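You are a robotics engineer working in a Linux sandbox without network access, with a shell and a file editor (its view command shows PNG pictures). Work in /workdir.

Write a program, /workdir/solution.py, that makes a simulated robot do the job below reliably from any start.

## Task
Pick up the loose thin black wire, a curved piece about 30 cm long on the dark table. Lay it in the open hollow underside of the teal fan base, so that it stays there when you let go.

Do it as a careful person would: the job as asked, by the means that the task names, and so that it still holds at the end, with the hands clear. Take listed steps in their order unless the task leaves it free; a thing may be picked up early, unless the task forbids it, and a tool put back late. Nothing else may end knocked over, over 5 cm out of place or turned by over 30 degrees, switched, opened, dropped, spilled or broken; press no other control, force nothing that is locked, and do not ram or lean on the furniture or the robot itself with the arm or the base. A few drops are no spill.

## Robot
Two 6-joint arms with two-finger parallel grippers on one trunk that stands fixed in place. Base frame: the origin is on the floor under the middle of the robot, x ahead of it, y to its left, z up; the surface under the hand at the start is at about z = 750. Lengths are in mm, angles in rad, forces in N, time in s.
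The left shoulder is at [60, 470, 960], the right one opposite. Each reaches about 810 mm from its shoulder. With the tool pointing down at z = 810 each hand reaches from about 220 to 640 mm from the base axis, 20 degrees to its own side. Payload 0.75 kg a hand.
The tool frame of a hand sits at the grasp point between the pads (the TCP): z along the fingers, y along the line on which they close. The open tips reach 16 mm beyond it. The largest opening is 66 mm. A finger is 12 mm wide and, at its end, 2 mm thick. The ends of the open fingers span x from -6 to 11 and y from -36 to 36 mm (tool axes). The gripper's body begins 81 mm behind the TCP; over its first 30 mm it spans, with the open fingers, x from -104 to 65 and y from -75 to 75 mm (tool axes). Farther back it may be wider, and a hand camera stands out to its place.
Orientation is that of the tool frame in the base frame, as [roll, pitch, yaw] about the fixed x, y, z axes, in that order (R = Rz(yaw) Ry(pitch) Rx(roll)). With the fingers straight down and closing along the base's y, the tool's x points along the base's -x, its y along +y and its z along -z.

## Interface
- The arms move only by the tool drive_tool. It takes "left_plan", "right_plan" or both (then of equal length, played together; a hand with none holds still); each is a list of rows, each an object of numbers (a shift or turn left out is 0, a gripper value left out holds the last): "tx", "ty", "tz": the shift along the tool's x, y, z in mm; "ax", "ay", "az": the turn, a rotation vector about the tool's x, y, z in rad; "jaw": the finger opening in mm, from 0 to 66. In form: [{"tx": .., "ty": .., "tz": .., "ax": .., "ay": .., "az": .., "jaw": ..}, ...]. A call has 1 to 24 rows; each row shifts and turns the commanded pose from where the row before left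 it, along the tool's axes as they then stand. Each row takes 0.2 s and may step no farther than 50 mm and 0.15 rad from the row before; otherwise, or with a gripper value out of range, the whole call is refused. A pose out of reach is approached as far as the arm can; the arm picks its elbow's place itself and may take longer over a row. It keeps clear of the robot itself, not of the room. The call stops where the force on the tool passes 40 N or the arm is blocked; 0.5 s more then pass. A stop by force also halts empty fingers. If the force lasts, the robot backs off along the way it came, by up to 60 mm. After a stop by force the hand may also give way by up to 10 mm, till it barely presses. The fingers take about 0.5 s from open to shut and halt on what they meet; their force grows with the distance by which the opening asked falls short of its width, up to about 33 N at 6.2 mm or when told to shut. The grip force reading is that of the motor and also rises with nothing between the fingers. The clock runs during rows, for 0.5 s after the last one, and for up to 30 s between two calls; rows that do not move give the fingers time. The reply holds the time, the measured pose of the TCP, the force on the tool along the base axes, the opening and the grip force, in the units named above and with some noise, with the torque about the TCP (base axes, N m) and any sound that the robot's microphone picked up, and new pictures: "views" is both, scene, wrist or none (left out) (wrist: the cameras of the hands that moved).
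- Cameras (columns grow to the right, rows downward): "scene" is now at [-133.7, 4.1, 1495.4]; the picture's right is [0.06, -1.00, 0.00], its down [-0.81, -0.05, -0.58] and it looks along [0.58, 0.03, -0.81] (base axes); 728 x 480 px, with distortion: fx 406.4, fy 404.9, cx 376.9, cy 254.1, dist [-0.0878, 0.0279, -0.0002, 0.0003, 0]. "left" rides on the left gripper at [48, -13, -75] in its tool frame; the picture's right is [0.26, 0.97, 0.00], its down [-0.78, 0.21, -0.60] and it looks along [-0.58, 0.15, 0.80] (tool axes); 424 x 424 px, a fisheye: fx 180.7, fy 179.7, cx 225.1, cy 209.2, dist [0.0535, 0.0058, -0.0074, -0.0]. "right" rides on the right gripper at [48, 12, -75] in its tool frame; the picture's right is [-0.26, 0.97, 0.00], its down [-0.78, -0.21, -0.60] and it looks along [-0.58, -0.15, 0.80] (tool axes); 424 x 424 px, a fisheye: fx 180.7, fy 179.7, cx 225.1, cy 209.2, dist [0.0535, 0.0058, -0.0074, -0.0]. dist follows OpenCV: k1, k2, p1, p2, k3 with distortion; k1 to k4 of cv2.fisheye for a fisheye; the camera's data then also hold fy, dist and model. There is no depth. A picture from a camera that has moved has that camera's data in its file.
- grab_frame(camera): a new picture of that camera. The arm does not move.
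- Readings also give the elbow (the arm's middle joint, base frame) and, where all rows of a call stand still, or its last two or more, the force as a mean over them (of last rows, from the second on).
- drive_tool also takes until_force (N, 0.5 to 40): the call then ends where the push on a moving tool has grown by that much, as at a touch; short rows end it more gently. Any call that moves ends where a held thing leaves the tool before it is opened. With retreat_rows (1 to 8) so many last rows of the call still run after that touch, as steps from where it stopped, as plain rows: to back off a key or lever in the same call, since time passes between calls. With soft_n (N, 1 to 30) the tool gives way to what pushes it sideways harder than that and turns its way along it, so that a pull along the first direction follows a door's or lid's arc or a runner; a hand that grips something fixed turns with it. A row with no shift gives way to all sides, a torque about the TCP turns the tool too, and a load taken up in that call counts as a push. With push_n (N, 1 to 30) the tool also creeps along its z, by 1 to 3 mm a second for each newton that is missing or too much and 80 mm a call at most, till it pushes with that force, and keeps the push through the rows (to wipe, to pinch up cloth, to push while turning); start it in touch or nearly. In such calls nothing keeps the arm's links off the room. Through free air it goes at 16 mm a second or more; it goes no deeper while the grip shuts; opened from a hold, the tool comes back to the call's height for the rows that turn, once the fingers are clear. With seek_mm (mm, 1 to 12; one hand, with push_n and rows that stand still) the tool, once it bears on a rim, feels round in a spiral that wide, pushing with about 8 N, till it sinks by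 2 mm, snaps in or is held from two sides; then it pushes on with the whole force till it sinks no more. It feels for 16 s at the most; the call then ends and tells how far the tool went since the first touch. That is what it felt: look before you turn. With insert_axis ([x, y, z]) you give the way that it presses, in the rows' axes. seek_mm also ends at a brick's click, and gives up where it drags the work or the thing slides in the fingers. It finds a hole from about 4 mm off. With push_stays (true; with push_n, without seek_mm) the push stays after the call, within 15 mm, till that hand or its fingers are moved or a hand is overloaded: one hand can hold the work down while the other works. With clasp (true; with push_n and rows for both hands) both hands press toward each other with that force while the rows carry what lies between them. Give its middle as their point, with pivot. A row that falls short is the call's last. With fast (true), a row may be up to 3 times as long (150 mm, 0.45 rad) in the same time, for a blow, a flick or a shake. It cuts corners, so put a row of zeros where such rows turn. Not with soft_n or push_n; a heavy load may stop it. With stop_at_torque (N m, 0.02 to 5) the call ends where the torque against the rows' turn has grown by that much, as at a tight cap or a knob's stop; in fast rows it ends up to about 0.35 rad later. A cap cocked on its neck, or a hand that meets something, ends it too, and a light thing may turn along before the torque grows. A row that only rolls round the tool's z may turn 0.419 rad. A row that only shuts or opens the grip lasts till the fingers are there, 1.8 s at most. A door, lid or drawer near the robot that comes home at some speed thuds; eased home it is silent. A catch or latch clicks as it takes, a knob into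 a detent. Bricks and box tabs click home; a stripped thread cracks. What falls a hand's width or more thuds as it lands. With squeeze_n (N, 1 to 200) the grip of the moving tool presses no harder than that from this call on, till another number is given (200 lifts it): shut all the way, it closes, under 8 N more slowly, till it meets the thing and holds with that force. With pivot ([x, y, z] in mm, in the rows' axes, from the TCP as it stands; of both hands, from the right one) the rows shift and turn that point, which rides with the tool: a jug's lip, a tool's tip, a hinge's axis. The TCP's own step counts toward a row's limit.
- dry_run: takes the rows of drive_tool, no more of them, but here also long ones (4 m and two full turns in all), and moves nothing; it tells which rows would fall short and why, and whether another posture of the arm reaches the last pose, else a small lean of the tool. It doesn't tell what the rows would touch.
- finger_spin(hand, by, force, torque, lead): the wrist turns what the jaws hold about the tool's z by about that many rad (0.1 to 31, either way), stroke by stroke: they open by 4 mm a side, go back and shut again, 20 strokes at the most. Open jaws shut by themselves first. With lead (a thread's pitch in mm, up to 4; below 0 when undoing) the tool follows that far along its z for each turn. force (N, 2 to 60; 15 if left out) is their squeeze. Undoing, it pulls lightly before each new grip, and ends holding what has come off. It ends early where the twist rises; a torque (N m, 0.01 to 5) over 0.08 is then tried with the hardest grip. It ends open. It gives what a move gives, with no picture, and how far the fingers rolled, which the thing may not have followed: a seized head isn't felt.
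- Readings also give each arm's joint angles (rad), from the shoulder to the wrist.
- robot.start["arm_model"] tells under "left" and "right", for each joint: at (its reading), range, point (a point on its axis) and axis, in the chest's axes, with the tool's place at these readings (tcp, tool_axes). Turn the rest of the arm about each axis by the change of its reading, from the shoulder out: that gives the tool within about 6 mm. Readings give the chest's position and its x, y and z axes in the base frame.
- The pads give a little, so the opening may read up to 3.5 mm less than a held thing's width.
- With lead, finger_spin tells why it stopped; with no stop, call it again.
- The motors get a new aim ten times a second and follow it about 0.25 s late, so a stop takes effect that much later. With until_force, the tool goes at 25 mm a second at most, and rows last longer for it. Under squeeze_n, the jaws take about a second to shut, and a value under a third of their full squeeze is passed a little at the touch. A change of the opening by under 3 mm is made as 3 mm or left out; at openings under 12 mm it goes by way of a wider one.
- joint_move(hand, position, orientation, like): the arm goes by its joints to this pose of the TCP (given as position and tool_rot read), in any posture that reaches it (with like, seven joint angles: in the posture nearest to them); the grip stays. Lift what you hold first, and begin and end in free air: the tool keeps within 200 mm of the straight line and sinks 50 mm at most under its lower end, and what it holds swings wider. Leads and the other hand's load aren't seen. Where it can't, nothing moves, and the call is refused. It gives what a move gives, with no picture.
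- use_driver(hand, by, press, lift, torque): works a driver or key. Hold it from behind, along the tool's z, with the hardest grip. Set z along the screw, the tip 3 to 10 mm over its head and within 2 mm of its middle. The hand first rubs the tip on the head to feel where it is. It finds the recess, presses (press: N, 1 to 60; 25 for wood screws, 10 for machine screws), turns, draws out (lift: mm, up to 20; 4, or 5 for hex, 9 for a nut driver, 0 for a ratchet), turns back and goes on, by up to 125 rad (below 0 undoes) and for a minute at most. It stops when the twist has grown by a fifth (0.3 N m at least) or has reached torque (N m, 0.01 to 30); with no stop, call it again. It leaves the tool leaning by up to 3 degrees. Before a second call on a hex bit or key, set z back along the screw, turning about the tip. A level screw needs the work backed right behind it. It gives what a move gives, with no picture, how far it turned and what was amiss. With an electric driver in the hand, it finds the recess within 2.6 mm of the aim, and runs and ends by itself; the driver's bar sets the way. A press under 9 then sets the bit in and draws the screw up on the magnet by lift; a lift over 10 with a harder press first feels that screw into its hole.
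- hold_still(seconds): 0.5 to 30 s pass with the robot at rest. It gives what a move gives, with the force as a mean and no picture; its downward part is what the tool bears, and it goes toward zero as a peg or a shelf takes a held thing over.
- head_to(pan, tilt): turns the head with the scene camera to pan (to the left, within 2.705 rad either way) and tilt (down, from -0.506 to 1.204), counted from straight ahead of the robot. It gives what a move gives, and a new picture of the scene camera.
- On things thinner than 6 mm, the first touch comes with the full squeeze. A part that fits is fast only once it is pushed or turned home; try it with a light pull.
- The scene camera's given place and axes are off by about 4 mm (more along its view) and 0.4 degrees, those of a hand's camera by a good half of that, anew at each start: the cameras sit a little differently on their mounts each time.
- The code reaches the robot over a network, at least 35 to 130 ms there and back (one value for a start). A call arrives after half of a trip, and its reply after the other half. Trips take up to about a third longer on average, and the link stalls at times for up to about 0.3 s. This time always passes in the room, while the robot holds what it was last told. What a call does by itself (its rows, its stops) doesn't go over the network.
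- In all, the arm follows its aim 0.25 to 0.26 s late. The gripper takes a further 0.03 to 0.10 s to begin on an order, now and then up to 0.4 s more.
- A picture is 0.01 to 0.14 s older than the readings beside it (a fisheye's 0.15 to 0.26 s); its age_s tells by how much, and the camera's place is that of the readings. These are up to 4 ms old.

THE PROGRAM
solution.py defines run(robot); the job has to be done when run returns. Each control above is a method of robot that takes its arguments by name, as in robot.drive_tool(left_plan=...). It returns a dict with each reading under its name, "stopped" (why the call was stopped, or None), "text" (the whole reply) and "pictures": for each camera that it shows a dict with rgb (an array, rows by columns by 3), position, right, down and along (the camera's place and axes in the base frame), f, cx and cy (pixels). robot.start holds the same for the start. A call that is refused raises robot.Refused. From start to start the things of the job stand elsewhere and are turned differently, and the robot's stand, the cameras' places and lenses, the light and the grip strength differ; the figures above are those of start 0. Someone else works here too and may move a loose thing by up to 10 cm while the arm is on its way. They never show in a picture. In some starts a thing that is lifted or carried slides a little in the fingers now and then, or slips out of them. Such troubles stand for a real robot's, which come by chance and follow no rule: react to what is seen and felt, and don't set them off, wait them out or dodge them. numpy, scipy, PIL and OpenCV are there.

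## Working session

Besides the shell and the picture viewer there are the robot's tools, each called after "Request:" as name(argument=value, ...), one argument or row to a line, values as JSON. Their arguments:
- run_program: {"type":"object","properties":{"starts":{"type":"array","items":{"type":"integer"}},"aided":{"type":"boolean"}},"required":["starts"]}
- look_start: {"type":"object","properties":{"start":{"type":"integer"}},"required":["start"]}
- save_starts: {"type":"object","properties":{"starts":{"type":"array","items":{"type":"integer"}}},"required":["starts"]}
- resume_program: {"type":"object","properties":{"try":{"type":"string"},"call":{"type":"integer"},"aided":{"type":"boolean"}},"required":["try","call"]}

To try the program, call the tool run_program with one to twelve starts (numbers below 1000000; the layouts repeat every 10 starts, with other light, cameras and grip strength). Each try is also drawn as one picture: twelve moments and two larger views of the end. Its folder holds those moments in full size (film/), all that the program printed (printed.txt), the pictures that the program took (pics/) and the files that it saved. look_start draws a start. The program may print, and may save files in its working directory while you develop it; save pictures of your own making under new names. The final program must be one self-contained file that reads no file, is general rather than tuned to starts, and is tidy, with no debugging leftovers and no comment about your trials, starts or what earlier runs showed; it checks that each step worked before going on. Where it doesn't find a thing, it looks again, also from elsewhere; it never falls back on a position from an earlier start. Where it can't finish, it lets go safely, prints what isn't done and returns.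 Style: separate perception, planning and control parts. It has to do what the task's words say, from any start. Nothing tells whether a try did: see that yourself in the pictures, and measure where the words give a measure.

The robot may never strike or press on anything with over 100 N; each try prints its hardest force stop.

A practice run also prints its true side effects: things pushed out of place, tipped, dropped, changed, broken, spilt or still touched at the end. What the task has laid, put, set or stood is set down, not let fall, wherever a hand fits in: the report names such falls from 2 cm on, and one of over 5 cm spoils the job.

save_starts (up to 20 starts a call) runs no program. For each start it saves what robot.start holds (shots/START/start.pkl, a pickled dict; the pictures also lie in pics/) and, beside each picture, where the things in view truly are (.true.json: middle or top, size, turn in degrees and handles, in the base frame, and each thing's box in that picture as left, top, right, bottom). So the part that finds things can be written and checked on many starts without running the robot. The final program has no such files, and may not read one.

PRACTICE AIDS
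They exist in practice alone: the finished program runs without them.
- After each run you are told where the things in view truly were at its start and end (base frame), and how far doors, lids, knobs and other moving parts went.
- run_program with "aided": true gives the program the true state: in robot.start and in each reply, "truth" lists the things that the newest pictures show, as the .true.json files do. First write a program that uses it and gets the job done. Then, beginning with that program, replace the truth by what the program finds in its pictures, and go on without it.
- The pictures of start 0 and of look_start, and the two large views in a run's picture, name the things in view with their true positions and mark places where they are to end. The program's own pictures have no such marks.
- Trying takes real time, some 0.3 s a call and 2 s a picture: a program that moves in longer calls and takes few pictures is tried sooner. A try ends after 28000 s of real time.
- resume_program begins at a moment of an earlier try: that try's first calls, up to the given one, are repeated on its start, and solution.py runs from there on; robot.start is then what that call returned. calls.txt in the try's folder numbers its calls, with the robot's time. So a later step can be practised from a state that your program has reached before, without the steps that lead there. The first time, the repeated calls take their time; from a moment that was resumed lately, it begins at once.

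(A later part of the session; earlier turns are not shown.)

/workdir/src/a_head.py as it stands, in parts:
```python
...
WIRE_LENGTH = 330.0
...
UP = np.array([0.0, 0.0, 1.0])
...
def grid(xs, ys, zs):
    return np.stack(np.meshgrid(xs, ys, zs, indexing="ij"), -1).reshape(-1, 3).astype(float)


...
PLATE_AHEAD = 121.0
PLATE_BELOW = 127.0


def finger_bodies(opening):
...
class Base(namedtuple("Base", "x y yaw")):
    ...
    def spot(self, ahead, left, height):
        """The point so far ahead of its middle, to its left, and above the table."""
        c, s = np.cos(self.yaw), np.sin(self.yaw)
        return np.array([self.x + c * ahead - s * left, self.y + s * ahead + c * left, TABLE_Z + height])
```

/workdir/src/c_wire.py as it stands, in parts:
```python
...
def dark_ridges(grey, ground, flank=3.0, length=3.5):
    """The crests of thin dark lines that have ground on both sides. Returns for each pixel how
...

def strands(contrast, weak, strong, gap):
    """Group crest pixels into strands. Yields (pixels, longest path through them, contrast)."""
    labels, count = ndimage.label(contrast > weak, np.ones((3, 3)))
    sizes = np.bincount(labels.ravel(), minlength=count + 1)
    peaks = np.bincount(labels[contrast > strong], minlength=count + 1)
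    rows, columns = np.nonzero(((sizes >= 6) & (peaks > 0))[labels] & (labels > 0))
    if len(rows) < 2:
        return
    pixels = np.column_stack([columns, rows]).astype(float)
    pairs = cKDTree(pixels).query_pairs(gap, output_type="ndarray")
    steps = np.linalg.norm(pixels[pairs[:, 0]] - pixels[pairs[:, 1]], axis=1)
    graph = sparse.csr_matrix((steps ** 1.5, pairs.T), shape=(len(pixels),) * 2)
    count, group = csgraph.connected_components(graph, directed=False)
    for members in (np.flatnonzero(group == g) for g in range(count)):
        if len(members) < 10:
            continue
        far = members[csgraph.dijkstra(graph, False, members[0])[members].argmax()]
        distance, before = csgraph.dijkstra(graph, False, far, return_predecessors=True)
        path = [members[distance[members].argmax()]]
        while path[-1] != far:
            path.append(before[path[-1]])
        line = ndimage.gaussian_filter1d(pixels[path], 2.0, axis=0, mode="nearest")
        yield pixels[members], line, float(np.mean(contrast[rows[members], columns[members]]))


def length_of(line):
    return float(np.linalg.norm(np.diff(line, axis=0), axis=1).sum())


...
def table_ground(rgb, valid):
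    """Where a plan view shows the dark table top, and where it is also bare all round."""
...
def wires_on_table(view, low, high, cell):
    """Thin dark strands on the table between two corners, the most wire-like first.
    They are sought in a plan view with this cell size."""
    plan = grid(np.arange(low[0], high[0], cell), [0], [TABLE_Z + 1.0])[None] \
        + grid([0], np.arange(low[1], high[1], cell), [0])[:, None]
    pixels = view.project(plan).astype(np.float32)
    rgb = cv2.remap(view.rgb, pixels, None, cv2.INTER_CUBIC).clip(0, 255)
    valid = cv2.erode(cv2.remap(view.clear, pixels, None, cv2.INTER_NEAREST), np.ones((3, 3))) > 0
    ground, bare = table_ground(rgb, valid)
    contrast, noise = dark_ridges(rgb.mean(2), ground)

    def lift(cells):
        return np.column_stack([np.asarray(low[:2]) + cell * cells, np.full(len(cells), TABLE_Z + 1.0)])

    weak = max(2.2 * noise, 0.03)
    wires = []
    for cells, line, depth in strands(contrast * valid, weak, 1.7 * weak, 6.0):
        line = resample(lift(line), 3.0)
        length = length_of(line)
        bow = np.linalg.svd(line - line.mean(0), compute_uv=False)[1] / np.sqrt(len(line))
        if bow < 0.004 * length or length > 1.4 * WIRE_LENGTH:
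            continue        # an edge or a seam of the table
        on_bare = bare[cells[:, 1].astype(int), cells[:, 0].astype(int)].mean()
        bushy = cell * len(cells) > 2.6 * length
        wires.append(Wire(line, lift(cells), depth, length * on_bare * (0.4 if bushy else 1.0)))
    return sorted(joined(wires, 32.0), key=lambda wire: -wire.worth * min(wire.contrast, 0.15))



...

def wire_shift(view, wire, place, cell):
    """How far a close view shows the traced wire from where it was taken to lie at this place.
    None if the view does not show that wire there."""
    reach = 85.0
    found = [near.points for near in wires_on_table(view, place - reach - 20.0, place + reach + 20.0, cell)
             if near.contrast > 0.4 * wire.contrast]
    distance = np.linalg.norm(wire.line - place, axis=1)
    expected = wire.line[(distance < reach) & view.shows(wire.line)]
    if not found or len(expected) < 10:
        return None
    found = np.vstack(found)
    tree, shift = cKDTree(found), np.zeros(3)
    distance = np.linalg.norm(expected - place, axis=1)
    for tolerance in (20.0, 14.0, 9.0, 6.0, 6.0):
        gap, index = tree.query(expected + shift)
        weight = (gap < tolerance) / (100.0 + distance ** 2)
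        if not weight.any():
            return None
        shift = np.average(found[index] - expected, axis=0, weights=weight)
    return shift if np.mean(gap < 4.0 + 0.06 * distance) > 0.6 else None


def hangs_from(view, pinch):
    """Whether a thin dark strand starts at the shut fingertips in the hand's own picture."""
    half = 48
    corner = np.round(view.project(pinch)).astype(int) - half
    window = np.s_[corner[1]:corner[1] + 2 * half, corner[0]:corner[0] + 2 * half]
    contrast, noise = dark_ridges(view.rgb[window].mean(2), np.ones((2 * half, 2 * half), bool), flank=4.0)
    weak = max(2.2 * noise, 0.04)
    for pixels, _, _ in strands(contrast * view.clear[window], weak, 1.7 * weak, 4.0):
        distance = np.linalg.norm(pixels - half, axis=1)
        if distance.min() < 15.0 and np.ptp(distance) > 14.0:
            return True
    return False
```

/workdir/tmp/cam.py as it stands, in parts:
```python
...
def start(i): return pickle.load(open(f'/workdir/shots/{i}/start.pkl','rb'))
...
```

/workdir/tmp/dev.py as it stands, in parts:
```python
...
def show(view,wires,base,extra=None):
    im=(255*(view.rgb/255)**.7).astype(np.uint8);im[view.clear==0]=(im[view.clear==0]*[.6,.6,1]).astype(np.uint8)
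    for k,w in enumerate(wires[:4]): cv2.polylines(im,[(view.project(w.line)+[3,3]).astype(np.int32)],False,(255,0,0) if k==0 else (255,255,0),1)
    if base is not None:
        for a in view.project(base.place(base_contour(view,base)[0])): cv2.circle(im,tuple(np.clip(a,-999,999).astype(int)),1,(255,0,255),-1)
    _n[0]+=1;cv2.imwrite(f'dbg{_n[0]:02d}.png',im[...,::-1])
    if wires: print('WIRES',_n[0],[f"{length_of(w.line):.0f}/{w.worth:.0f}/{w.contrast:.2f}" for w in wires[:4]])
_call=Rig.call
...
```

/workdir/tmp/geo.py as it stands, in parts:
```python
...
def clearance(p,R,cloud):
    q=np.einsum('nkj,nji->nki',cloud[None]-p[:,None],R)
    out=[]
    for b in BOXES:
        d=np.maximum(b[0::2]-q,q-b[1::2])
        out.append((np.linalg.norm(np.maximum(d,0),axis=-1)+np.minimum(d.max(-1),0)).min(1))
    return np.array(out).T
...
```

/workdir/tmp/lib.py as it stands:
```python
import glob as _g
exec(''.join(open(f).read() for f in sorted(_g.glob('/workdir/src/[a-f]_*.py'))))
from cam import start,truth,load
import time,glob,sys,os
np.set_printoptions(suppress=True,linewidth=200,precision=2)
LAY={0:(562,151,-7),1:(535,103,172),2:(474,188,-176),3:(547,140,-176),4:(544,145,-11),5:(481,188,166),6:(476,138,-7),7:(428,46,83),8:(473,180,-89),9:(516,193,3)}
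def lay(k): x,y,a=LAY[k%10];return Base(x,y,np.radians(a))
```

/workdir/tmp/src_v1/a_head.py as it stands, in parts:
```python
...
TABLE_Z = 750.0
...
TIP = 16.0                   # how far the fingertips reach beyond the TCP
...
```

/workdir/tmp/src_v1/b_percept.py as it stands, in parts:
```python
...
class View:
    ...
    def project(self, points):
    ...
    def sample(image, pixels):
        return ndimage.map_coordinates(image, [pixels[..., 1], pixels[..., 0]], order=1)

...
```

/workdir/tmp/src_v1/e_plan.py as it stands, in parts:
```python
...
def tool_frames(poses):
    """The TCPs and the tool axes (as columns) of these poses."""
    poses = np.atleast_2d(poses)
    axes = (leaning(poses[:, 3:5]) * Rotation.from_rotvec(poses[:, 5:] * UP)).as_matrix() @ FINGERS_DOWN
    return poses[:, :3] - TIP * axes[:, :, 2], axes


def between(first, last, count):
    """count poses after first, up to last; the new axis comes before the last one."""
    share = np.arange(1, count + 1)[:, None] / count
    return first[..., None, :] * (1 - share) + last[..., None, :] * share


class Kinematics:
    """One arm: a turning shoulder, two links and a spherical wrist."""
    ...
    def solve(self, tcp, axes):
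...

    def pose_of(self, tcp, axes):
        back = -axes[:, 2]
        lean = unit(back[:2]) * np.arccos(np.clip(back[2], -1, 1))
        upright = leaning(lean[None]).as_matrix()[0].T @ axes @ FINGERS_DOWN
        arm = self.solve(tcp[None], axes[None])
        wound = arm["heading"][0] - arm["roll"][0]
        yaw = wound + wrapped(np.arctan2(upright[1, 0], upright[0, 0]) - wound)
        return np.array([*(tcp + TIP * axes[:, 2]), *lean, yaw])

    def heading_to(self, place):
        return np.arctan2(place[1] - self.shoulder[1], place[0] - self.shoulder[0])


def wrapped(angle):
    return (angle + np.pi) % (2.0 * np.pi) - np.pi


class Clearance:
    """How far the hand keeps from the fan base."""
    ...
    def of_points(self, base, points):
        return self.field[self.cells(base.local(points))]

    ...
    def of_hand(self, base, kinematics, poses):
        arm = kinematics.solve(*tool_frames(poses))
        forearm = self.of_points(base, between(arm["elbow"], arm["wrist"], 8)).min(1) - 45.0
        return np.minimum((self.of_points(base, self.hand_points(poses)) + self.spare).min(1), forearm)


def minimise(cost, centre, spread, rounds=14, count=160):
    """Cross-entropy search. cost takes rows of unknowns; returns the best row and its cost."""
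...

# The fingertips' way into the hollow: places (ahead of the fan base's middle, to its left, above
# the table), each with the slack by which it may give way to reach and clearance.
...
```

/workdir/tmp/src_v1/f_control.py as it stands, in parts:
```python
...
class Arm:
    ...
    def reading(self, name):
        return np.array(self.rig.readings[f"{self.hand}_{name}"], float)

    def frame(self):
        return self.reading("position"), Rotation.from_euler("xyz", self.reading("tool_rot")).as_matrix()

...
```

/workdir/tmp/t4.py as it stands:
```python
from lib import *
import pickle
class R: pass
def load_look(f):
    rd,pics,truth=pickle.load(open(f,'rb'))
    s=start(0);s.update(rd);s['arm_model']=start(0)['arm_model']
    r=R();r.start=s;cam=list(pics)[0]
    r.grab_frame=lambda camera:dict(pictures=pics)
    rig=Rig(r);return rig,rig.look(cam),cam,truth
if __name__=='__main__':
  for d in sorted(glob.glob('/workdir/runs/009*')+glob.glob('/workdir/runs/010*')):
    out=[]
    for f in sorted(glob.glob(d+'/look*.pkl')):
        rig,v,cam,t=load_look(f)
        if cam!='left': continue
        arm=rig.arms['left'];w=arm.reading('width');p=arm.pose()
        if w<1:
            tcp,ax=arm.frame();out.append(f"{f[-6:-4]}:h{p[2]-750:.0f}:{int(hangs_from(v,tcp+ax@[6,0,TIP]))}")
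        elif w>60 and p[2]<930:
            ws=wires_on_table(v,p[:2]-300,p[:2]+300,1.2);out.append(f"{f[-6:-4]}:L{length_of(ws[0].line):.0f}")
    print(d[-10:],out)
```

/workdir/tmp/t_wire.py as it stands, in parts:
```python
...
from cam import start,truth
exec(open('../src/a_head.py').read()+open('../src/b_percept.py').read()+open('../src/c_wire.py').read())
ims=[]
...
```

View /workdir/tmp/m1.png

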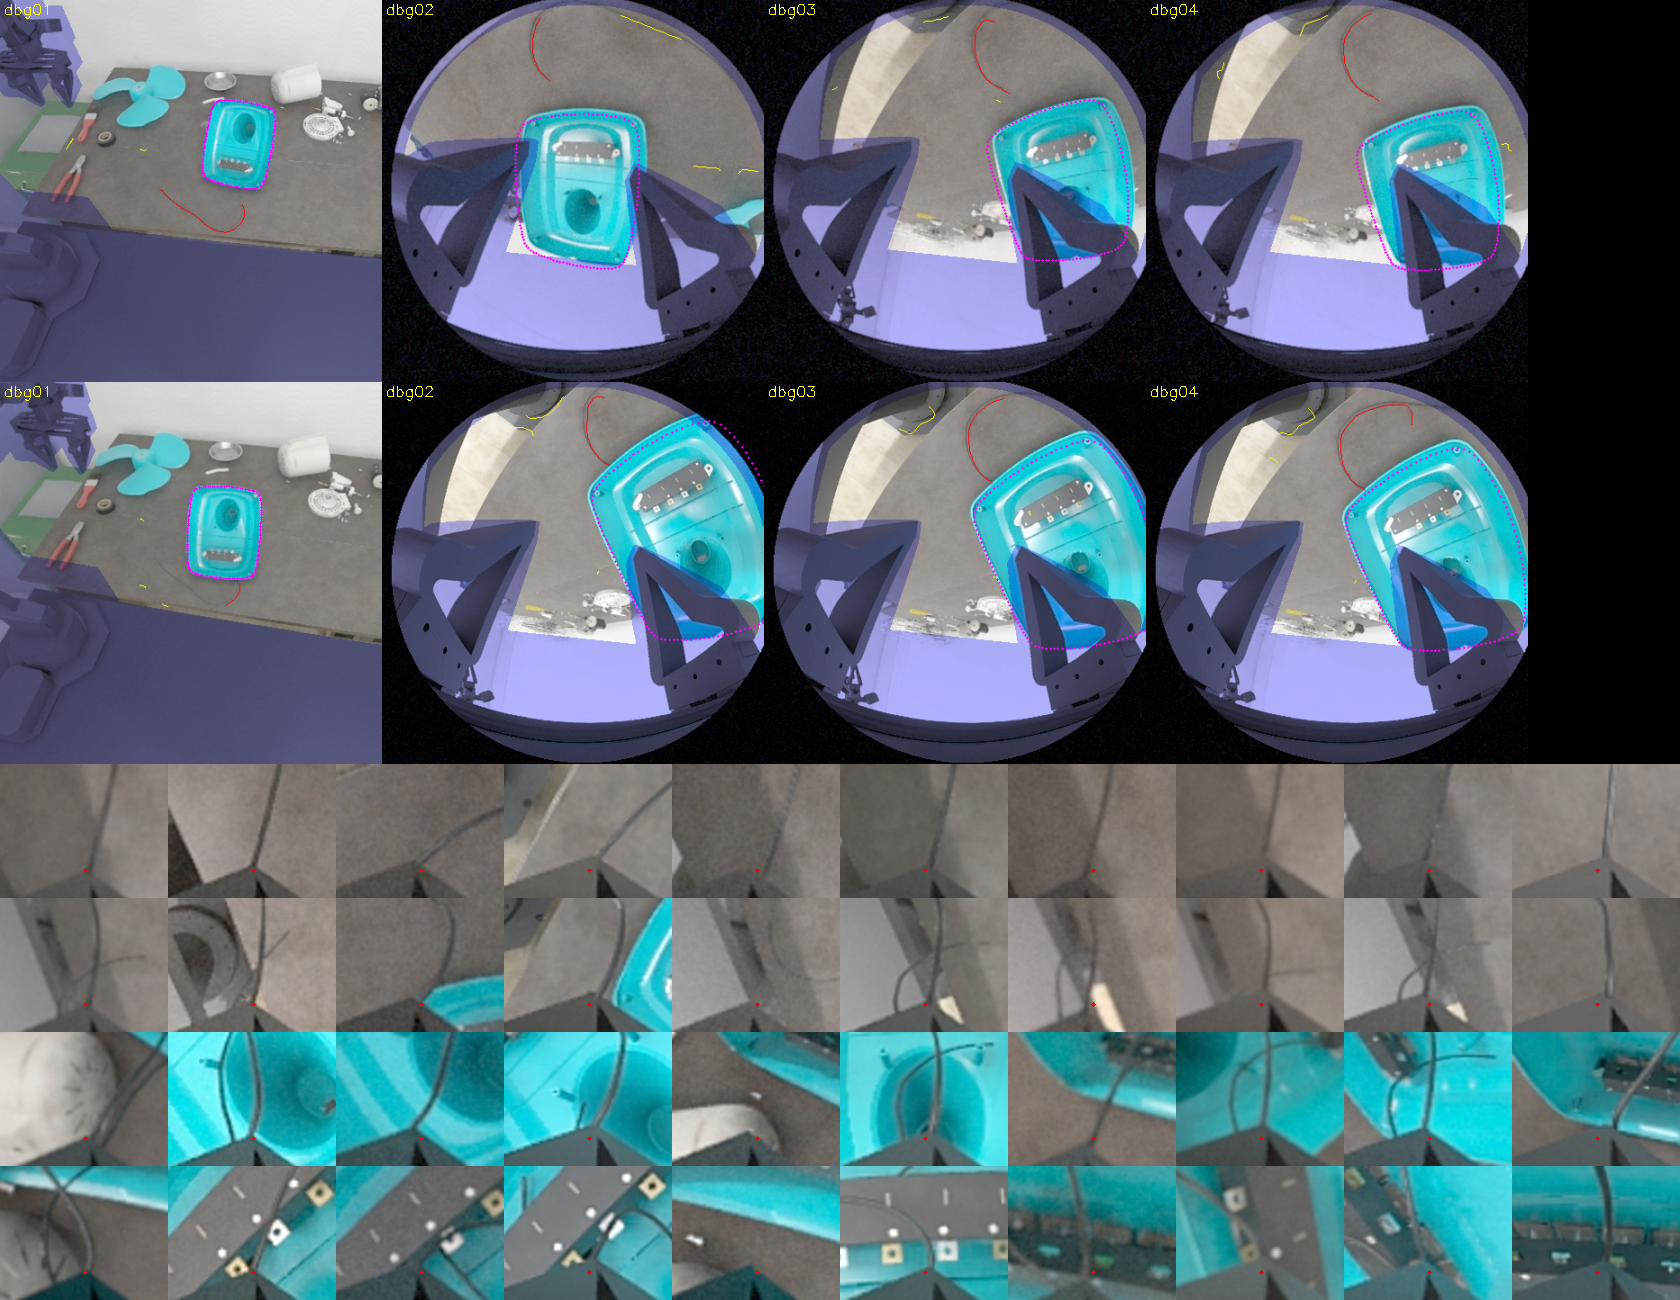

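```bash
cd /workdir && python3 - <<'E'
s=open('src/c_wire.py').read()
a=s.index('def hangs_from')
s=s[:a]+'''def strand_at_pinch(view, pinch):
    """How plainly the hand's own picture shows a thin dark strand that starts at the shut
    fingertips: its mean contrast along the best track away from them."""
    half = 56
    column, row = np.round(view.project(pinch)).astype(int)
    grey = view.rgb[row - half:row + half, column - half:column + half].mean(2)
    everywhere = np.ones(grey.shape, bool)
    contrast = np.maximum(*(dark_ridges(grey, everywhere, flank)[0] for flank in (3.0, 5.0)))
    rows = np.minimum(contrast[half - 8:half - 44:-1], 0.2)
    best = np.where(np.abs(np.arange(2 * half) - half) < 14, 0.0, -np.inf)
    for line in rows:
        best = ndimage.maximum_filter1d(best, 3) + ndimage.maximum_filter1d(line, 2)
    return best.max() / len(rows)

'''
open('src/c_wire.py','w').write(s)
E
cat > tmp/t5.py <<'E'
from t4 import *
for d in sorted(glob.glob('/workdir/runs/009*')+glob.glob('/workdir/runs/010*')):
    row=[]
    for f in sorted(glob.glob(d+'/look*.pkl')):
        rig,v,cam,t=load_look(f)
        arm=rig.arms['left'];w=arm.reading('width')
        if cam=='left' and w<1:
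            tcp,ax=arm.frame();row.append(f"{strand_at_pinch(v,tcp+ax@[6,0,TIP]):.2f}({strand_at_pinch(v,tcp+ax@[6,-42,TIP]):.2f},{strand_at_pinch(v,tcp+ax@[16,42,TIP]):.2f})")
    rig,v,cam,t=load_look(d+'/look01.pkl');ws=wires_on_table(v,(170,-700),(760,700),1.8)
    print(d[-10:],row,[f"{length_of(w.line):.0f}/{w.worth:.0f}/{w.contrast:.2f}" for w in ws[:3]])
rig,v,cam,t=load_look('/workdir/runs/010_start2/look01.pkl')
low,high,cell=(170,0),(520,500),1.8
plan = grid(np.arange(low[0], high[0], cell), [0], [TABLE_Z + 1.0])[None] + grid([0], np.arange(low[1], high[1], cell), [0])[:, None]
pixels = v.project(plan).astype(np.float32)
rgb = cv2.remap(v.rgb, pixels, None, cv2.INTER_CUBIC).clip(0, 255)
valid = cv2.erode(cv2.remap(v.clear, pixels, None, cv2.INTER_NEAREST), np.ones((3, 3))) > 0
ground, bare = table_ground(rgb, valid);contrast, noise = dark_ridges(rgb.mean(2), ground);print(noise)
g=lambda a:np.repeat(np.clip(a,0,255).astype(np.uint8)[...,None],3,2)
cv2.imwrite('/workdir/tmp/m1.png',cv2.resize(np.hstack([(255*(rgb/255)**.6).astype(np.uint8)[...,::-1],g(contrast*1500),g(ground*120+bare*120)]),None,fx=2,fy=2,interpolation=0))
for c,l,dp in strands(contrast*valid,.03,.05,6.): print(len(c),length_of(l)*cell,dp)
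E
cd tmp; python3 t5.py
```

```text
009_start0 ['0.15(0.06,0.02)', '0.19(0.05,0.04)', '0.12(0.08,0.07)', '0.19(0.07,0.07)'] ['149/149/0.15', '74/74/0.14', '71/25/0.08']
009_start3 ['0.20(0.10,0.03)', '0.19(0.06,0.09)', '0.20(0.17,0.11)', '0.18(0.09,0.07)'] ['346/346/0.15', '122/108/0.15', '100/98/0.09']
010_start1 ['0.08(0.08,0.05)', '0.19(0.03,0.04)', '0.20(0.05,0.06)', '0.14(0.11,0.08)'] ['353/353/0.11', '48/48/0.06', '25/25/0.05']
010_start2 ['0.20(0.11,0.05)', '0.20(0.09,0.16)', '0.20(0.16,0.14)', '0.19(0.10,0.12)'] ['79/60/0.09', '21/21/0.04', '14/14/0.06']
010_start4 ['0.09(0.05,0.03)', '0.17(0.01,0.03)', '0.11(0.17,0.13)', '0.03(0.11,0.07)'] ['135/135/0.14', '60/60/0.15', '68/27/0.07']
010_start5 ['0.13(0.06,0.03)', '0.20(0.01,0.05)', '0.14(0.03,0.03)', '0.07(0.09,0.13)'] ['140/140/0.14', '72/68/0.15', '46/30/0.10']
010_start6 ['0.15(0.03,0.02)', '0.16(0.01,0.03)', '0.19(0.08,0.11)', '0.15(0.13,0.07)'] ['167/167/0.15', '72/72/0.11', '69/52/0.06']
010_start7 ['0.12(0.07,0.02)', '0.19(0.03,0.09)', '0.19(0.11,0.11)', '0.15(0.20,0.03)'] ['143/143/0.10', '63/63/0.06', '81/15/0.12']
010_start8 ['0.08(0.04,0.03)', '0.18(0.02,0.03)', '0.20(0.03,0.06)', '0.15(0.08,0.03)'] ['159/159/0.10', '57/57/0.10', '102/15/0.12']
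010_start9 ['0.19(0.03,0.02)', '0.18(0.04,0.18)', '0.16(0.18,0.11)', '0.19(0.10,0.07)'] ['140/140/0.15', '63/63/0.15', '43/43/0.08']
0.013455238
356 431.9375091672098 0.128832146525383
21 25.61857076574012 0.056848157197237015
90 98.83666197224618 0.08160119503736496
43 39.137803197632074 0.0620528981089592
10 8.137880265316324 0.054391004145145416
55 70.98846676412938 0.10877548903226852
14 7.721415752330255 0.05108657106757164
21 19.704820732265684 0.041971467435359955
46 40.65135694849098 0.04077775403857231
```

View /workdir/tmp/m1.png

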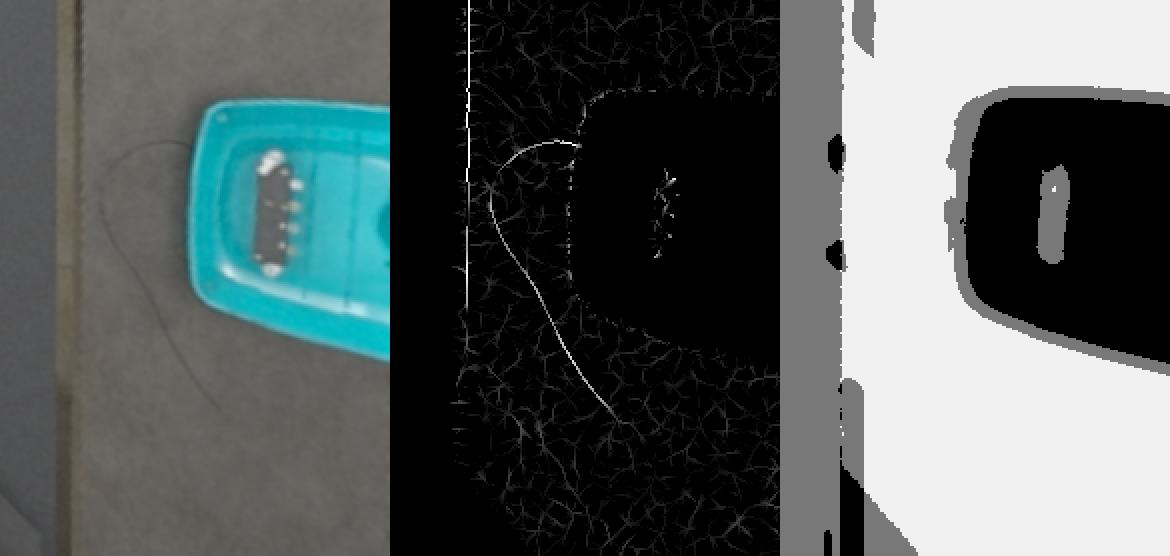

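```bash
cd /workdir && python3 - <<'E'
s=open('src/c_wire.py').read()
s=s.replace('''    weak = max(2.2 * noise, 0.03)
    wires = []
    for cells, line, depth in strands(contrast * valid, weak, 1.7 * weak, 6.0):
''','''    weak = max(2.2 * noise, 0.03)
    wires = []
    for cells, line, depth in strands(without_rules(contrast * valid, weak, 230.0 / cell), weak, 1.7 * weak, 6.0):
''')
s=s.replace('''def strands(contrast''','''def without_rules(contrast, weak, length):
    """Wipe out the long straight lines: they are edges and seams of the furniture."""
    crests = cv2.dilate((contrast > 1.5 * weak).astype(np.uint8), np.ones((2, 2), np.uint8))
    rules = cv2.HoughLinesP(crests, 1, np.pi / 720, int(0.8 * length), minLineLength=length, maxLineGap=4)
    contrast = contrast.copy()
    for x0, y0, x1, y1 in [] if rules is None else rules.reshape(-1, 4).tolist():
        cv2.line(contrast, (x0, y0), (x1, y1), 0.0, 5)
    return contrast


def strands(contrast''')
s=s.replace('''def wire_shift(view, wire, place, cell):
    """How far a close view shows the traced wire from where it was taken to lie at this place.
    None if the view does not show that wire there."""
    reach = 85.0
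''','''def wire_shift(view, wire, place, reach, cell):
    """How far a view shows the traced wire from where it was taken to lie at this place.
    None if the view does not show that wire there."""
''')
open('src/c_wire.py','w').write(s)

s=open('src/e_plan.py').read()
a=s.index("# The fingertips' way into the hollow")
s=s[:a]+'''# The fingertips' way into the hollow: places (ahead of the fan base's middle, toward the side to
# which the wire curls, above the table), each with the slack by which it may give way to reach
# and clearance. The heights grow by the given share of the length that hangs from the fingers.
LAY_STOPS = np.array([
    [[55.0, 0.0, 150.0], [5.0, 5.0, 4.0]],       # the hanging wire has passed over the rim
    [[55.0, 0.0, 55.0], [3.0, 3.0, 2.0]],        # its ends hang just above the hollow's floor
    [[58.0, -30.0, 70.0], [7.0, 7.0, 4.0]],      # they have settled behind the switch
    [[78.0, -42.0, 68.0], [9.0, 9.0, 4.5]]])     # the whole wire lies across the hollow
HANG_SHARES = np.array([1.0, 1.0, 0.5, 0.0])

# hang: the longer length of wire from the fingers; curl: to which side of the tool's y it bends.
Grip = namedtuple("Grip", "pose hang curl")
LayPlan = namedtuple("LayPlan", "poses clearance strain cost")


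def plan_lay(base, kinematics, clearance, hang, curl):
    """The poses that lower the hanging wire into the hollow, with the hand leaning and turned
    so that it keeps clear of the rim and within the arm's reach."""
    heading = kinematics.heading_to(base.spot(*LAY_STOPS[-1, 0]))

    def posed(rows):
        return np.column_stack([base.spot(*rows[:, :3].T).T, rows[:, 3:]])

    def measures(ways):
        poses = ways.reshape(-1, 6)
        return (clearance.of_hand(base, kinematics, poses).reshape(len(ways), -1).min(1),
                kinematics.strain(poses).reshape(len(ways), -1).max(1))

    def hazard(ways):
        gap, strain = measures(ways)
        return 2.0 * np.maximum(32.0 - gap, 0.0) + 4.0 * np.maximum(22.0 - gap, 0.0) + 8.0 * strain

    def settle(stop, yaw, guess, neighbours, **effort):
        """The best row for one stop, given the rows of the stops next to it."""
        place, slack = LAY_STOPS[stop]
        place = place * [1.0, curl * np.cos(yaw - base.yaw), 1.0] + hang * HANG_SHARES[stop] * UP

        def cost(rows):
            poses = posed(rows)
            total = (hazard(poses[:, None]) + np.sum(((rows[:, :3] - place) / slack) ** 2, 1)
                     + 6.0 * np.sum(rows[:, 3:5] ** 2, 1) + 6.0 * (rows[:, 5] - yaw) ** 2
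                     + 0.15 * kinematics.stretch(poses))
            for other in neighbours:
                total += hazard(between(poses, posed(other[None]), 5)[:, :-1])
                total += 20.0 * np.sum((rows[:, 3:] - other[3:]) ** 2, 1)
            return total

        return minimise(cost, np.array([*place, *guess]), np.array([*2 * slack, 0.3, 0.3, 0.4]), **effort)

    # The fingers close across the tray, so that the wire curls across it too.
    last = len(LAY_STOPS) - 1
    yaws = [heading + wrapped(base.yaw + flip - heading) for flip in (0.0, np.pi)]
    (row, total), yaw = min(((settle(last, yaw, [0.0, 0.0, yaw], [], rounds=24, count=280), yaw) for yaw in yaws),
                            key=lambda found: found[0][1])
    rows = [row]
    for stop in range(last - 1, -1, -1):
        rows.insert(0, settle(stop, yaw, rows[0][3:], rows[:1])[0])
    for stop in (2, 1, 0):
        rows[stop], least = settle(stop, yaw, rows[stop][3:], rows[max(stop - 1, 0):stop] + [rows[stop + 1]])
        total += least
    poses = posed(np.array(rows))
    gap, strain = measures(between(poses[:-1], poses[1:], 8).reshape(1, -1, 6))
    return LayPlan(poses, gap[0], strain[0], total)


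def plan_carry(first, last, hang, base, kinematics, clearance):
    """The poses that bring the hanging wire over the hollow: straight, or round the high rim."""
    ways = [np.array([last])]
    for side in (-185.0, 185.0):
        beside = 0.3 * first + 0.7 * last
        beside[:3] = base.spot(70.0, side, last[2] - TABLE_Z)
        ways.append(np.array([beside, last]))

    def cost(way):
        poses = between(np.vstack([first, way[:-1]]), way, 24).reshape(-1, 6)
        gap = clearance.of_points(base, poses[:, None, :3] - np.array([[hang], [hang - 40.0]]) * UP).min()
        return (length_of(np.vstack([first, way])[:, :3]) + 30.0 * max(35.0 - gap, 0.0)
                + 20.0 * kinematics.strain(poses).max())

    return min(ways, key=cost)


def course_of(line):
    """The arc length and the direction at each point of a wire's line."""
    arc = np.concatenate([[0.0], np.cumsum(np.linalg.norm(np.diff(line, axis=0), axis=1))])
    along = ndimage.gaussian_filter1d(np.gradient(line, axis=0), 2.0, axis=0, mode="nearest")
    return arc, np.arctan2(along[:, 1], along[:, 0])


def plan_grips(wire, base, kinematics, clearance, best_curl):
    """Ways to pinch the wire as near its middle as there is room for, the best first."""
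    arc, direction = course_of(wire.line)
    unseen = max(WIRE_LENGTH - arc[-1], 0.0)
    grips, costs = [], []
    for index in np.flatnonzero((arc > 8.0) & (arc < arc[-1] - 8.0))[::2]:
        place, along = wire.line[index], direction[index]
        heading = kinematics.heading_to(place)
        hang = max(arc[index], arc[-1] - arc[index]) + unseen
        for flip in (0.0, np.pi):
            yaw = heading + wrapped(along + flip - heading)
            curl = np.copysign(1.0, (wire.line.mean(0) - place)[:2] @ [-np.sin(yaw), np.cos(yaw)])
            for lean in (0.0, -0.2, 0.2, -0.4, 0.4):      # only along the wire: both tips stay down
                pose = np.array([*place[:2], TABLE_Z, lean * np.cos(along), lean * np.sin(along), yaw])
                grips.append(Grip(pose, hang, curl))
                costs.append(0.5 * hang + 60.0 * abs(lean) + 2.0 * abs(yaw - heading) + 12.0 * (curl != best_curl))
    if not grips:
        return []
    poses = np.array([grip.pose for grip in grips])
    way = np.stack([backed_off(poses, distance) for distance in (0.0, 30.0, 60.0, 110.0, 160.0)], 1).reshape(-1, 6)
    gap = clearance.of_hand(base, kinematics, way).reshape(len(poses), -1).min(1)
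    strain = kinematics.strain(way).reshape(len(poses), -1).max(1)
    plate_gap = poses[:, 0] + 60.0 * poses[:, 3] - (kinematics.shoulder[0] + PLATE_AHEAD)
    costs = costs + 3.0 * np.maximum(32.0 - gap, 0.0) + 3.0 * np.maximum(PLATE_ROOM - plate_gap, 0.0) + 5.0 * strain
    return [grips[k] for k in np.argsort(costs) if gap[k] > 18.0 and strain[k] < 12.0]


def backed_off(poses, distance):
    """The poses drawn back along the fingers."""
    result = np.array(poses, float)
    result[..., :3] -= distance * tool_frames(poses)[1][:, :, 2].reshape(result[..., :3].shape)
    return result


def plan_survey(points, eye, base, kinematics, clearance, tried):
    """A pose from which the hand's camera sees these points of the table past its fingers,
    unlike the poses tried already. eye is that camera's view in tool axes."""
    middle = 0.5 * (points.min(0) + points.max(0))
    heading = kinematics.heading_to(middle)
    poses = np.array([[middle[0] + ahead * np.cos(yaw), middle[1] + ahead * np.sin(yaw), TABLE_Z + height,
                       lean * np.cos(yaw), lean * np.sin(yaw), yaw]
                      for yaw in heading + np.linspace(-2.4, 2.4, 25) for ahead in np.arange(-40.0, 161.0, 25.0)
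                      for height in (140.0, 180.0, 220.0, 260.0) for lean in (0.0, 0.3)])
    tcp, axes = tool_frames(poses)
    seen = (points[None, ::3] - tcp[:, None]) @ axes
    margin = eye.sample(ndimage.distance_transform_edt(np.pad(eye.clear, 1))[1:-1, 1:-1], eye.project(seen))
    plate_gap = poses[:, 0] - (kinematics.shoulder[0] + PLATE_AHEAD)
    costs = (6.0 * np.maximum(32.0 - margin, 0.0).mean(1) + 0.1 * np.linalg.norm(seen - eye.position, axis=2).mean(1)
             + 3.0 * np.abs(poses[:, 5] - heading) + 10.0 * np.linalg.norm(poses[:, 3:5], axis=1)
             + 5.0 * kinematics.strain(poses) + np.maximum(PLATE_ROOM - plate_gap, 0.0)
             + 5.0 * np.maximum(55.0 - clearance.of_hand(base, kinematics, poses), 0.0))
    for pose in tried:
        costs += 25.0 * np.maximum(0.7 - np.abs(poses[:, 5] - pose[5]), 0.0)
    return poses[costs.argmin()]

'''
s=s.replace('''    def pose_of(self''','''    def stretch(self, poses):
        """By how much the arm is longer than it need be to move smoothly."""
        return np.maximum(self.solve(*tool_frames(poses))["span"] - 0.89 * (self.upper + self.fore), 0.0)

    def pose_of(self''')
open('src/e_plan.py','w').write(s)
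s=open('src/a_head.py').read()
s=s.replace("PLATE_BELOW = 127.0\n","PLATE_BELOW = 127.0\nPLATE_ROOM = 64.0            # how far ahead of it an upright hand can reach the table\n")
open('src/a_head.py','w').write(s)
E
cat > tmp/t3.py <<'E'
from lib import *
s=start(0);kin=Kinematics(s,'left');cl=Clearance()
for k in range(10):
    b=lay(k)
    for curl in (1,-1):
        t=time.time();p=plan_lay(b,kin,cl,172,curl)
        Q=Rotation.from_euler('z',b.yaw).as_matrix()
        loc=(p.poses[:,:3]-[b.x,b.y,750])@Q
        print(k,curl,f'gap {p.clearance:.0f} strain {p.strain:.0f} cost {p.cost:.0f}',np.round(loc).astype(int).tolist(),p.poses[-1,3:],p.poses[1,3:],np.round(kin.solve(*tool_frames(p.poses))['span']),f'{time.time()-t:.1f}s')
E
cd tmp; export OMP_NUM_THREADS=1 OPENBLAS_NUM_THREADS=1; python3 t3.py; cat t_wire.py | head -30; python3 - <<'E'
from lib import *
print([ (int(start(i)['left_position'][2]),int(start(i)['right_position'][2])) for i in range(20)])
E
```

```text
0 1 gap 20 strain 0 cost 156 [[54, 0, 321], [56, 0, 227], [93, -33, 163], [108, -31, 86]] [-0.45  0.46 -0.49] [-0.32  0.56 -0.88] [539. 570. 584. 584.] 2.4s
0 -1 gap 12 strain 0 cost 192 [[54, 0, 322], [55, 0, 227], [61, 70, 161], [65, 112, 64]] [-0.21  1.01  0.06] [-0.37  0.82 -0.15] [539. 539. 546. 544.] 2.3s
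1 1 gap 32 strain 0 cost 6 [[56, -1, 322], [55, 0, 227], [58, -30, 156], [83, -41, 70]] [-0.17 -0.05 -3.26] [-0.27  0.14 -3.28] [539. 539. 522. 492.] 2.2s
1 -1 gap 32 strain 0 cost 5 [[56, 0, 322], [55, 0, 227], [58, 30, 156], [83, 41, 70]] [-0.15  0.08 -3.3 ] [-0.26  0.19 -3.29] [539. 533. 539. 524.] 2.5s
2 1 gap 32 strain 0 cost 1 [[55, 0, 322], [55, 0, 227], [58, -30, 156], [84, -42, 69]] [-0.15 -0.07 -3.05] [-0.12 -0.01 -3.06] [539. 498. 454. 400.] 2.4s
2 -1 gap 32 strain 0 cost 1 [[55, 0, 322], [55, 0, 227], [58, 30, 156], [83, 42, 70]] [-0.16  0.04 -3.1 ] [-0.1   0.04 -3.09] [539. 494. 483. 444.] 2.3s
3 1 gap 32 strain 0 cost 5 [[56, 0, 322], [55, 0, 227], [58, -30, 156], [84, -42, 70]] [-0.16 -0.07 -3.04] [-0.26  0.11 -3.06] [539. 537. 517. 485.] 2.2s
3 -1 gap 32 strain 0 cost 4 [[56, 0, 322], [55, 0, 227], [58, 30, 156], [84, 41, 70]] [-0.16  0.05 -3.1 ] [-0.26  0.16 -3.09] [539. 530. 539. 528.] 2.3s
4 1 gap 20 strain 0 cost 119 [[54, 0, 322], [55, 0, 227], [96, -29, 159], [99, -38, 83]] [-0.34  0.46  0.15] [-0.38  0.64 -0.33] [539. 539. 582. 583.] 2.2s
4 -1 gap 8 strain 0 cost 185 [[54, 0, 322], [55, 0, 227], [62, 45, 160], [58, 110, 65]] [-0.13  1.05 -0.21] [-0.36  0.68 -0.25] [539. 539. 561. 543.] 2.1s
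5 1 gap 32 strain 0 cost 1 [[55, 0, 322], [55, 0, 227], [58, -30, 156], [84, -42, 70]] [-0.18 -0.02 -3.38] [-0.11  0.01 -3.38] [539. 493. 451. 392.] 2.2s
5 -1 gap 32 strain 0 cost 1 [[55, 0, 322], [55, 0, 227], [58, 30, 156], [83, 41, 70]] [-0.11  0.1  -3.3 ] [-0.07  0.06 -3.35] [539. 493. 471. 422.] 2.3s
6 1 gap 24 strain 0 cost 32 [[54, 0, 322], [55, 0, 227], [69, -33, 154], [85, -41, 74]] [-0.08  0.39  0.03] [-0.22  0.4  -0.04] [539. 539. 580. 568.] 2.2s
6 -1 gap 26 strain 0 cost 32 [[54, 0, 322], [55, 0, 227], [68, 28, 156], [89, 35, 73]] [-0.16 -0.08 -0.07] [-0.29  0.3  -0.15] [539. 539. 579. 578.] 2.2s
7 1 gap 32 strain 0 cost 4 [[55, 0, 322], [55, 0, 227], [58, -30, 156], [83, -41, 70]] [-0.06  0.13  1.36] [-0.16  0.19  1.39] [539. 525. 539. 521.] 2.2s
7 -1 gap 32 strain 0 cost 4 [[55, 1, 322], [55, 0, 227], [58, 30, 156], [84, 42, 70]] [0.08 0.15 1.42] [-0.1   0.21  1.44] [539. 531. 506. 472.] 2.2s
8 1 gap 31 strain 0 cost 8 [[55, -1, 322], [55, 0, 227], [61, -31, 157], [84, -34, 71]] [ 0.05  0.06 -1.56] [-0.25  0.07 -1.52] [539. 539. 539. 539.] 2.2s
8 -1 gap 31 strain 0 cost 8 [[55, -1, 322], [55, 0, 227], [60, 28, 157], [76, 40, 73]] [-0.3   0.   -1.58] [-0.39 -0.02 -1.55] [539. 528. 540. 538.] 2.2s
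9 1 gap 24 strain 0 cost 31 [[54, 0, 322], [55, 0, 227], [65, -32, 155], [85, -42, 74]] [-0.16  0.36  0.25] [-0.24  0.43  0.11] [539. 539. 573. 566.] 2.4s
9 -1 gap 26 strain 0 cost 30 [[55, 0, 322], [55, 0, 227], [61, 30, 158], [89, 32, 72]] [-0.12 -0.01  0.06] [-0.3   0.3   0.02] [539. 539. 566. 577.] 2.4s
import time,os,sys
from cam import start,truth
exec(open('../src/a_head.py').read()+open('../src/b_percept.py').read()+open('../src/c_wire.py').read())
ims=[]
for i in sorted(int(i) for i in os.listdir('../shots')):
    s=start(i);v=View(s['pictures']['scene']);t=truth(i)['black wire']
    for h in ('left','right'):
        p=np.array(s[h+'_position']);v.hide(p+grid([-20,20],[-62,62],[-25,85]));v.hide(p+grid([-75,110],[-90,90],[60,220]))
        e=np.array(s[h+'_elbow']);cube=grid([-1,1],[-1,1],[-1,1])*48;sh=np.array([60,470 if h=='left' else -470,960.])
        v.hide(np.vstack([cube+e,cube+p+[0,0,200]]));v.hide(np.vstack([cube+e,cube+sh]));v.hide(sh+grid([-110,110],[-110,110],[-127,30]))
    v.hide(grid([-100,178],[-700,700],[833]))
    t0=time.process_time();W=wires_on_table(v,(170,-700),(760,700),1.8);dt=time.process_time()-t0
    print(i,' '.join(('*' if np.linalg.norm(w.line.mean(0)-t['centre'])<110 else '')+f"{length_of(w.line):.0f}/{w.worth:.0f}/{w.contrast*100:.0f}" for w in W[:3]),end=' | ')
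    if i in (1,3,12,23,19,18):
        im=(255*(v.rgb/255)**.6).astype(np.uint8)
        for k,w in enumerate(W[:3]): cv2.polylines(im,[(v.project(w.line)+[0,4]).astype(np.int32)],False,(255,0,0) if k==0 else (255,255,0),1)
        ims.append(im[100:420,100:728])
print(dt)
cv2.imwrite('m1.png',np.vstack([np.hstack(ims[:3]),np.hstack(ims[3:])])[...,::-1])
[(1080, 1036), (1066, 1036), (1069, 1037), (1158, 1036), (1124, 1035), (1081, 1036), (1138, 1036), (1137, 1036), (1155, 1036), (1143, 1036), (1094, 1036), (1151, 1035), (1074, 1037), (1081, 1036), (1104, 1036), (1101, 1036), (1153, 1036), (1165, 1037), (1110, 1036), (1125, 1036)]
```

```bash
cd /workdir/tmp && cat > t6.py <<'E'
from lib import *
import re
kin=Kinematics(start(0),'left')
for d in sorted(glob.glob('/workdir/runs/009*')+glob.glob('/workdir/runs/010*')):
    D=[]
    for l in open(d+'/printed.txt'):
        m=re.match(r'  t=[\d.]+ l n=\d+ (\[.*?\]) F=(\[.*?\])',l)
        if m: D.append((kin.solve(*tool_frames(np.array(eval(m[1]))))['span'][0],np.linalg.norm(eval(m[2]))))
    D=np.array(D);print(d[-10:],[f"{a}-{a+10}:{D[(D[:,0]>=a)&(D[:,0]<a+10),1].max():.0f}" for a in range(520,600,10) if ((D[:,0]>=a)&(D[:,0]<a+10)).any()])
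print(kin.upper,kin.fore,kin.hand)
E
python3 t6.py
```

```text
009_start0 ['530-540:22', '550-560:30', '560-570:33', '570-580:36', '580-590:34']
009_start3 ['520-530:10', '540-550:27', '550-560:26', '560-570:8', '580-590:27']
010_start1 ['520-530:8', '530-540:12', '540-550:9', '550-560:17', '560-570:19', '580-590:27']
010_start2 ['580-590:30']
010_start4 ['540-550:22', '560-570:32', '570-580:35', '580-590:38']
010_start5 ['560-570:27', '570-580:29']
010_start6 ['560-570:25', '570-580:35', '580-590:37']
010_start7 ['520-530:9', '530-540:14', '540-550:10', '550-560:23', '580-590:29']
010_start8 ['550-560:28', '560-570:29', '580-590:32']
010_start9 ['560-570:28', '570-580:31', '580-590:28']
305.853249124478 299.99056651834906 199.71041535182883
```

```bash
cd /workdir/tmp && cat > t7.py <<'E'
from lib import *
s=start(0);kin=Kinematics(s,'left');cl=Clearance()
for k in (0,4,6):
  b=lay(k)
  for lim in (584,570,555):
    for side in (-35,35):
      res=[]
      for yaw in (-2.9,-2.2,-1.5,-.7,0,.7,1.5,2.2):
        place=np.array([78,side,68]);slack=np.array([9,9,4.5])
        def cost(rows):
            poses=np.column_stack([b.spot(*rows[:,:3].T).T,rows[:,3:]])
            gap=cl.of_hand(b,kin,poses);sp=kin.solve(*tool_frames(poses))['span']
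            return 2*np.maximum(32-gap,0)+4*np.maximum(22-gap,0)+8*kin.strain(poses)+8*np.maximum(sp-lim,0)+np.sum(((rows[:,:3]-place)/slack)**2,1)+6*np.sum(rows[:,3:5]**2,1)+10*np.maximum(abs(rows[:,1])-55,0)+10*np.maximum(rows[:,0]-118,0)
        r,c=minimise(cost,np.array([*place,-.4,.3,yaw]),np.array([*2*slack,.3,.3,.3]),rounds=24,count=240)
        p=np.array([*b.spot(*r[:3]),*r[3:]]);res.append((c,r,cl.of_hand(b,kin,p)[0]))
      res.sort(key=lambda x:x[0]);print(k,lim,side,' | '.join(f"{c:.0f} {r} g{g:.0f}" for c,r,g in res[:3:2]))
E
export OMP_NUM_THREADS=1 OPENBLAS_NUM_THREADS=1; python3 t7.py
```

```text
0 584 -35 45 [106.75 -28.    85.18  -0.45   0.43  -0.48] g23 | 46 [106.7  -29.05  85.7   -0.45   0.44  -0.49] g23
0 584 35 47 [107.8   27.07  82.81  -0.49   0.14  -0.16] g22 | 48 [108.89  24.51  82.72  -0.5    0.14  -0.19] g22
0 570 -35 73 [109.36 -27.77  90.39  -0.53   0.48  -0.45] g20 | 130 [ 77.27 -34.65  67.7   -0.44   0.32  -1.85] g4
0 570 35 91 [108.95  32.64  90.92  -0.53   0.21  -0.01] g17 | 114 [95.19 39.61 77.94 -0.48  0.16  0.11] g8
0 555 -35 154 [ 76.47 -34.14  67.92  -0.52   0.33  -0.21] g0 | 154 [ 76.55 -34.11  67.97  -0.52   0.33  -1.31] g0
0 555 35 129 [77.08 35.26 67.91 -0.43  0.21 -0.74] g4 | 130 [78.15 37.11 67.97 -0.46  0.2  -0.51] g4
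4 584 -35 32 [100.04 -29.37  79.26  -0.34   0.42   0.25] g23 | 33 [100.75 -28.83  80.25  -0.34   0.43  -0.56] g23
4 584 35 35 [98.92 25.88 83.6  -0.41  0.13 -0.22] g24 | 35 [101.54  25.15  82.86  -0.42   0.14  -0.21] g24
4 570 -35 52 [108.23 -25.41  88.06  -0.45   0.46  -0.53] g23 | 52 [109.05 -26.22  87.91  -0.45   0.46  -0.53] g23
4 570 35 52 [110.02  24.68  84.76  -0.51   0.19  -0.25] g22 | 74 [110.07  15.95  80.51  -0.48   0.3   -0.29] g17
4 555 -35 130 [ 76.87 -35.68  67.6   -0.48   0.29  -2.99] g4 | 130 [ 77.17 -35.67  68.3   -0.48   0.3   -2.98] g4
4 555 35 120 [83.12 38.3  69.65 -0.38  0.28  0.36] g6 | 129 [77.08 35.84 68.07 -0.39  0.21 -0.99] g4
6 584 -35 2 [ 84.5  -34.14  72.91  -0.07   0.25  -0.02] g32 | 2 [ 84.33 -33.06  72.94  -0.07   0.24  -0.01] g32
6 584 35 1 [85.47 36.85 70.64  0.05  0.2   1.85] g32 | 2 [84.47 30.29 72.6  -0.1  -0.01 -0.15] g32
6 570 -35 4 [ 91.74 -33.96  72.01  -0.13   0.33  -0.68] g32 | 4 [ 91.51 -33.23  72.26  -0.14   0.32  -0.67] g32
6 570 35 5 [94.57 33.71 72.47 -0.21 -0.02 -0.08] g32 | 5 [94.52 33.5  72.56 -0.21 -0.02 -0.08] g32
6 555 -35 6 [ 92.16 -33.71  74.32  -0.15   0.44  -0.67] g32 | 6 [ 93.23 -32.02  73.77  -0.16   0.42  -0.65] g32
6 555 35 10 [99.54 25.64 74.92 -0.28  0.07 -0.11] g32 | 10 [99.04 22.84 74.42 -0.27  0.09 -0.13] g32
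```

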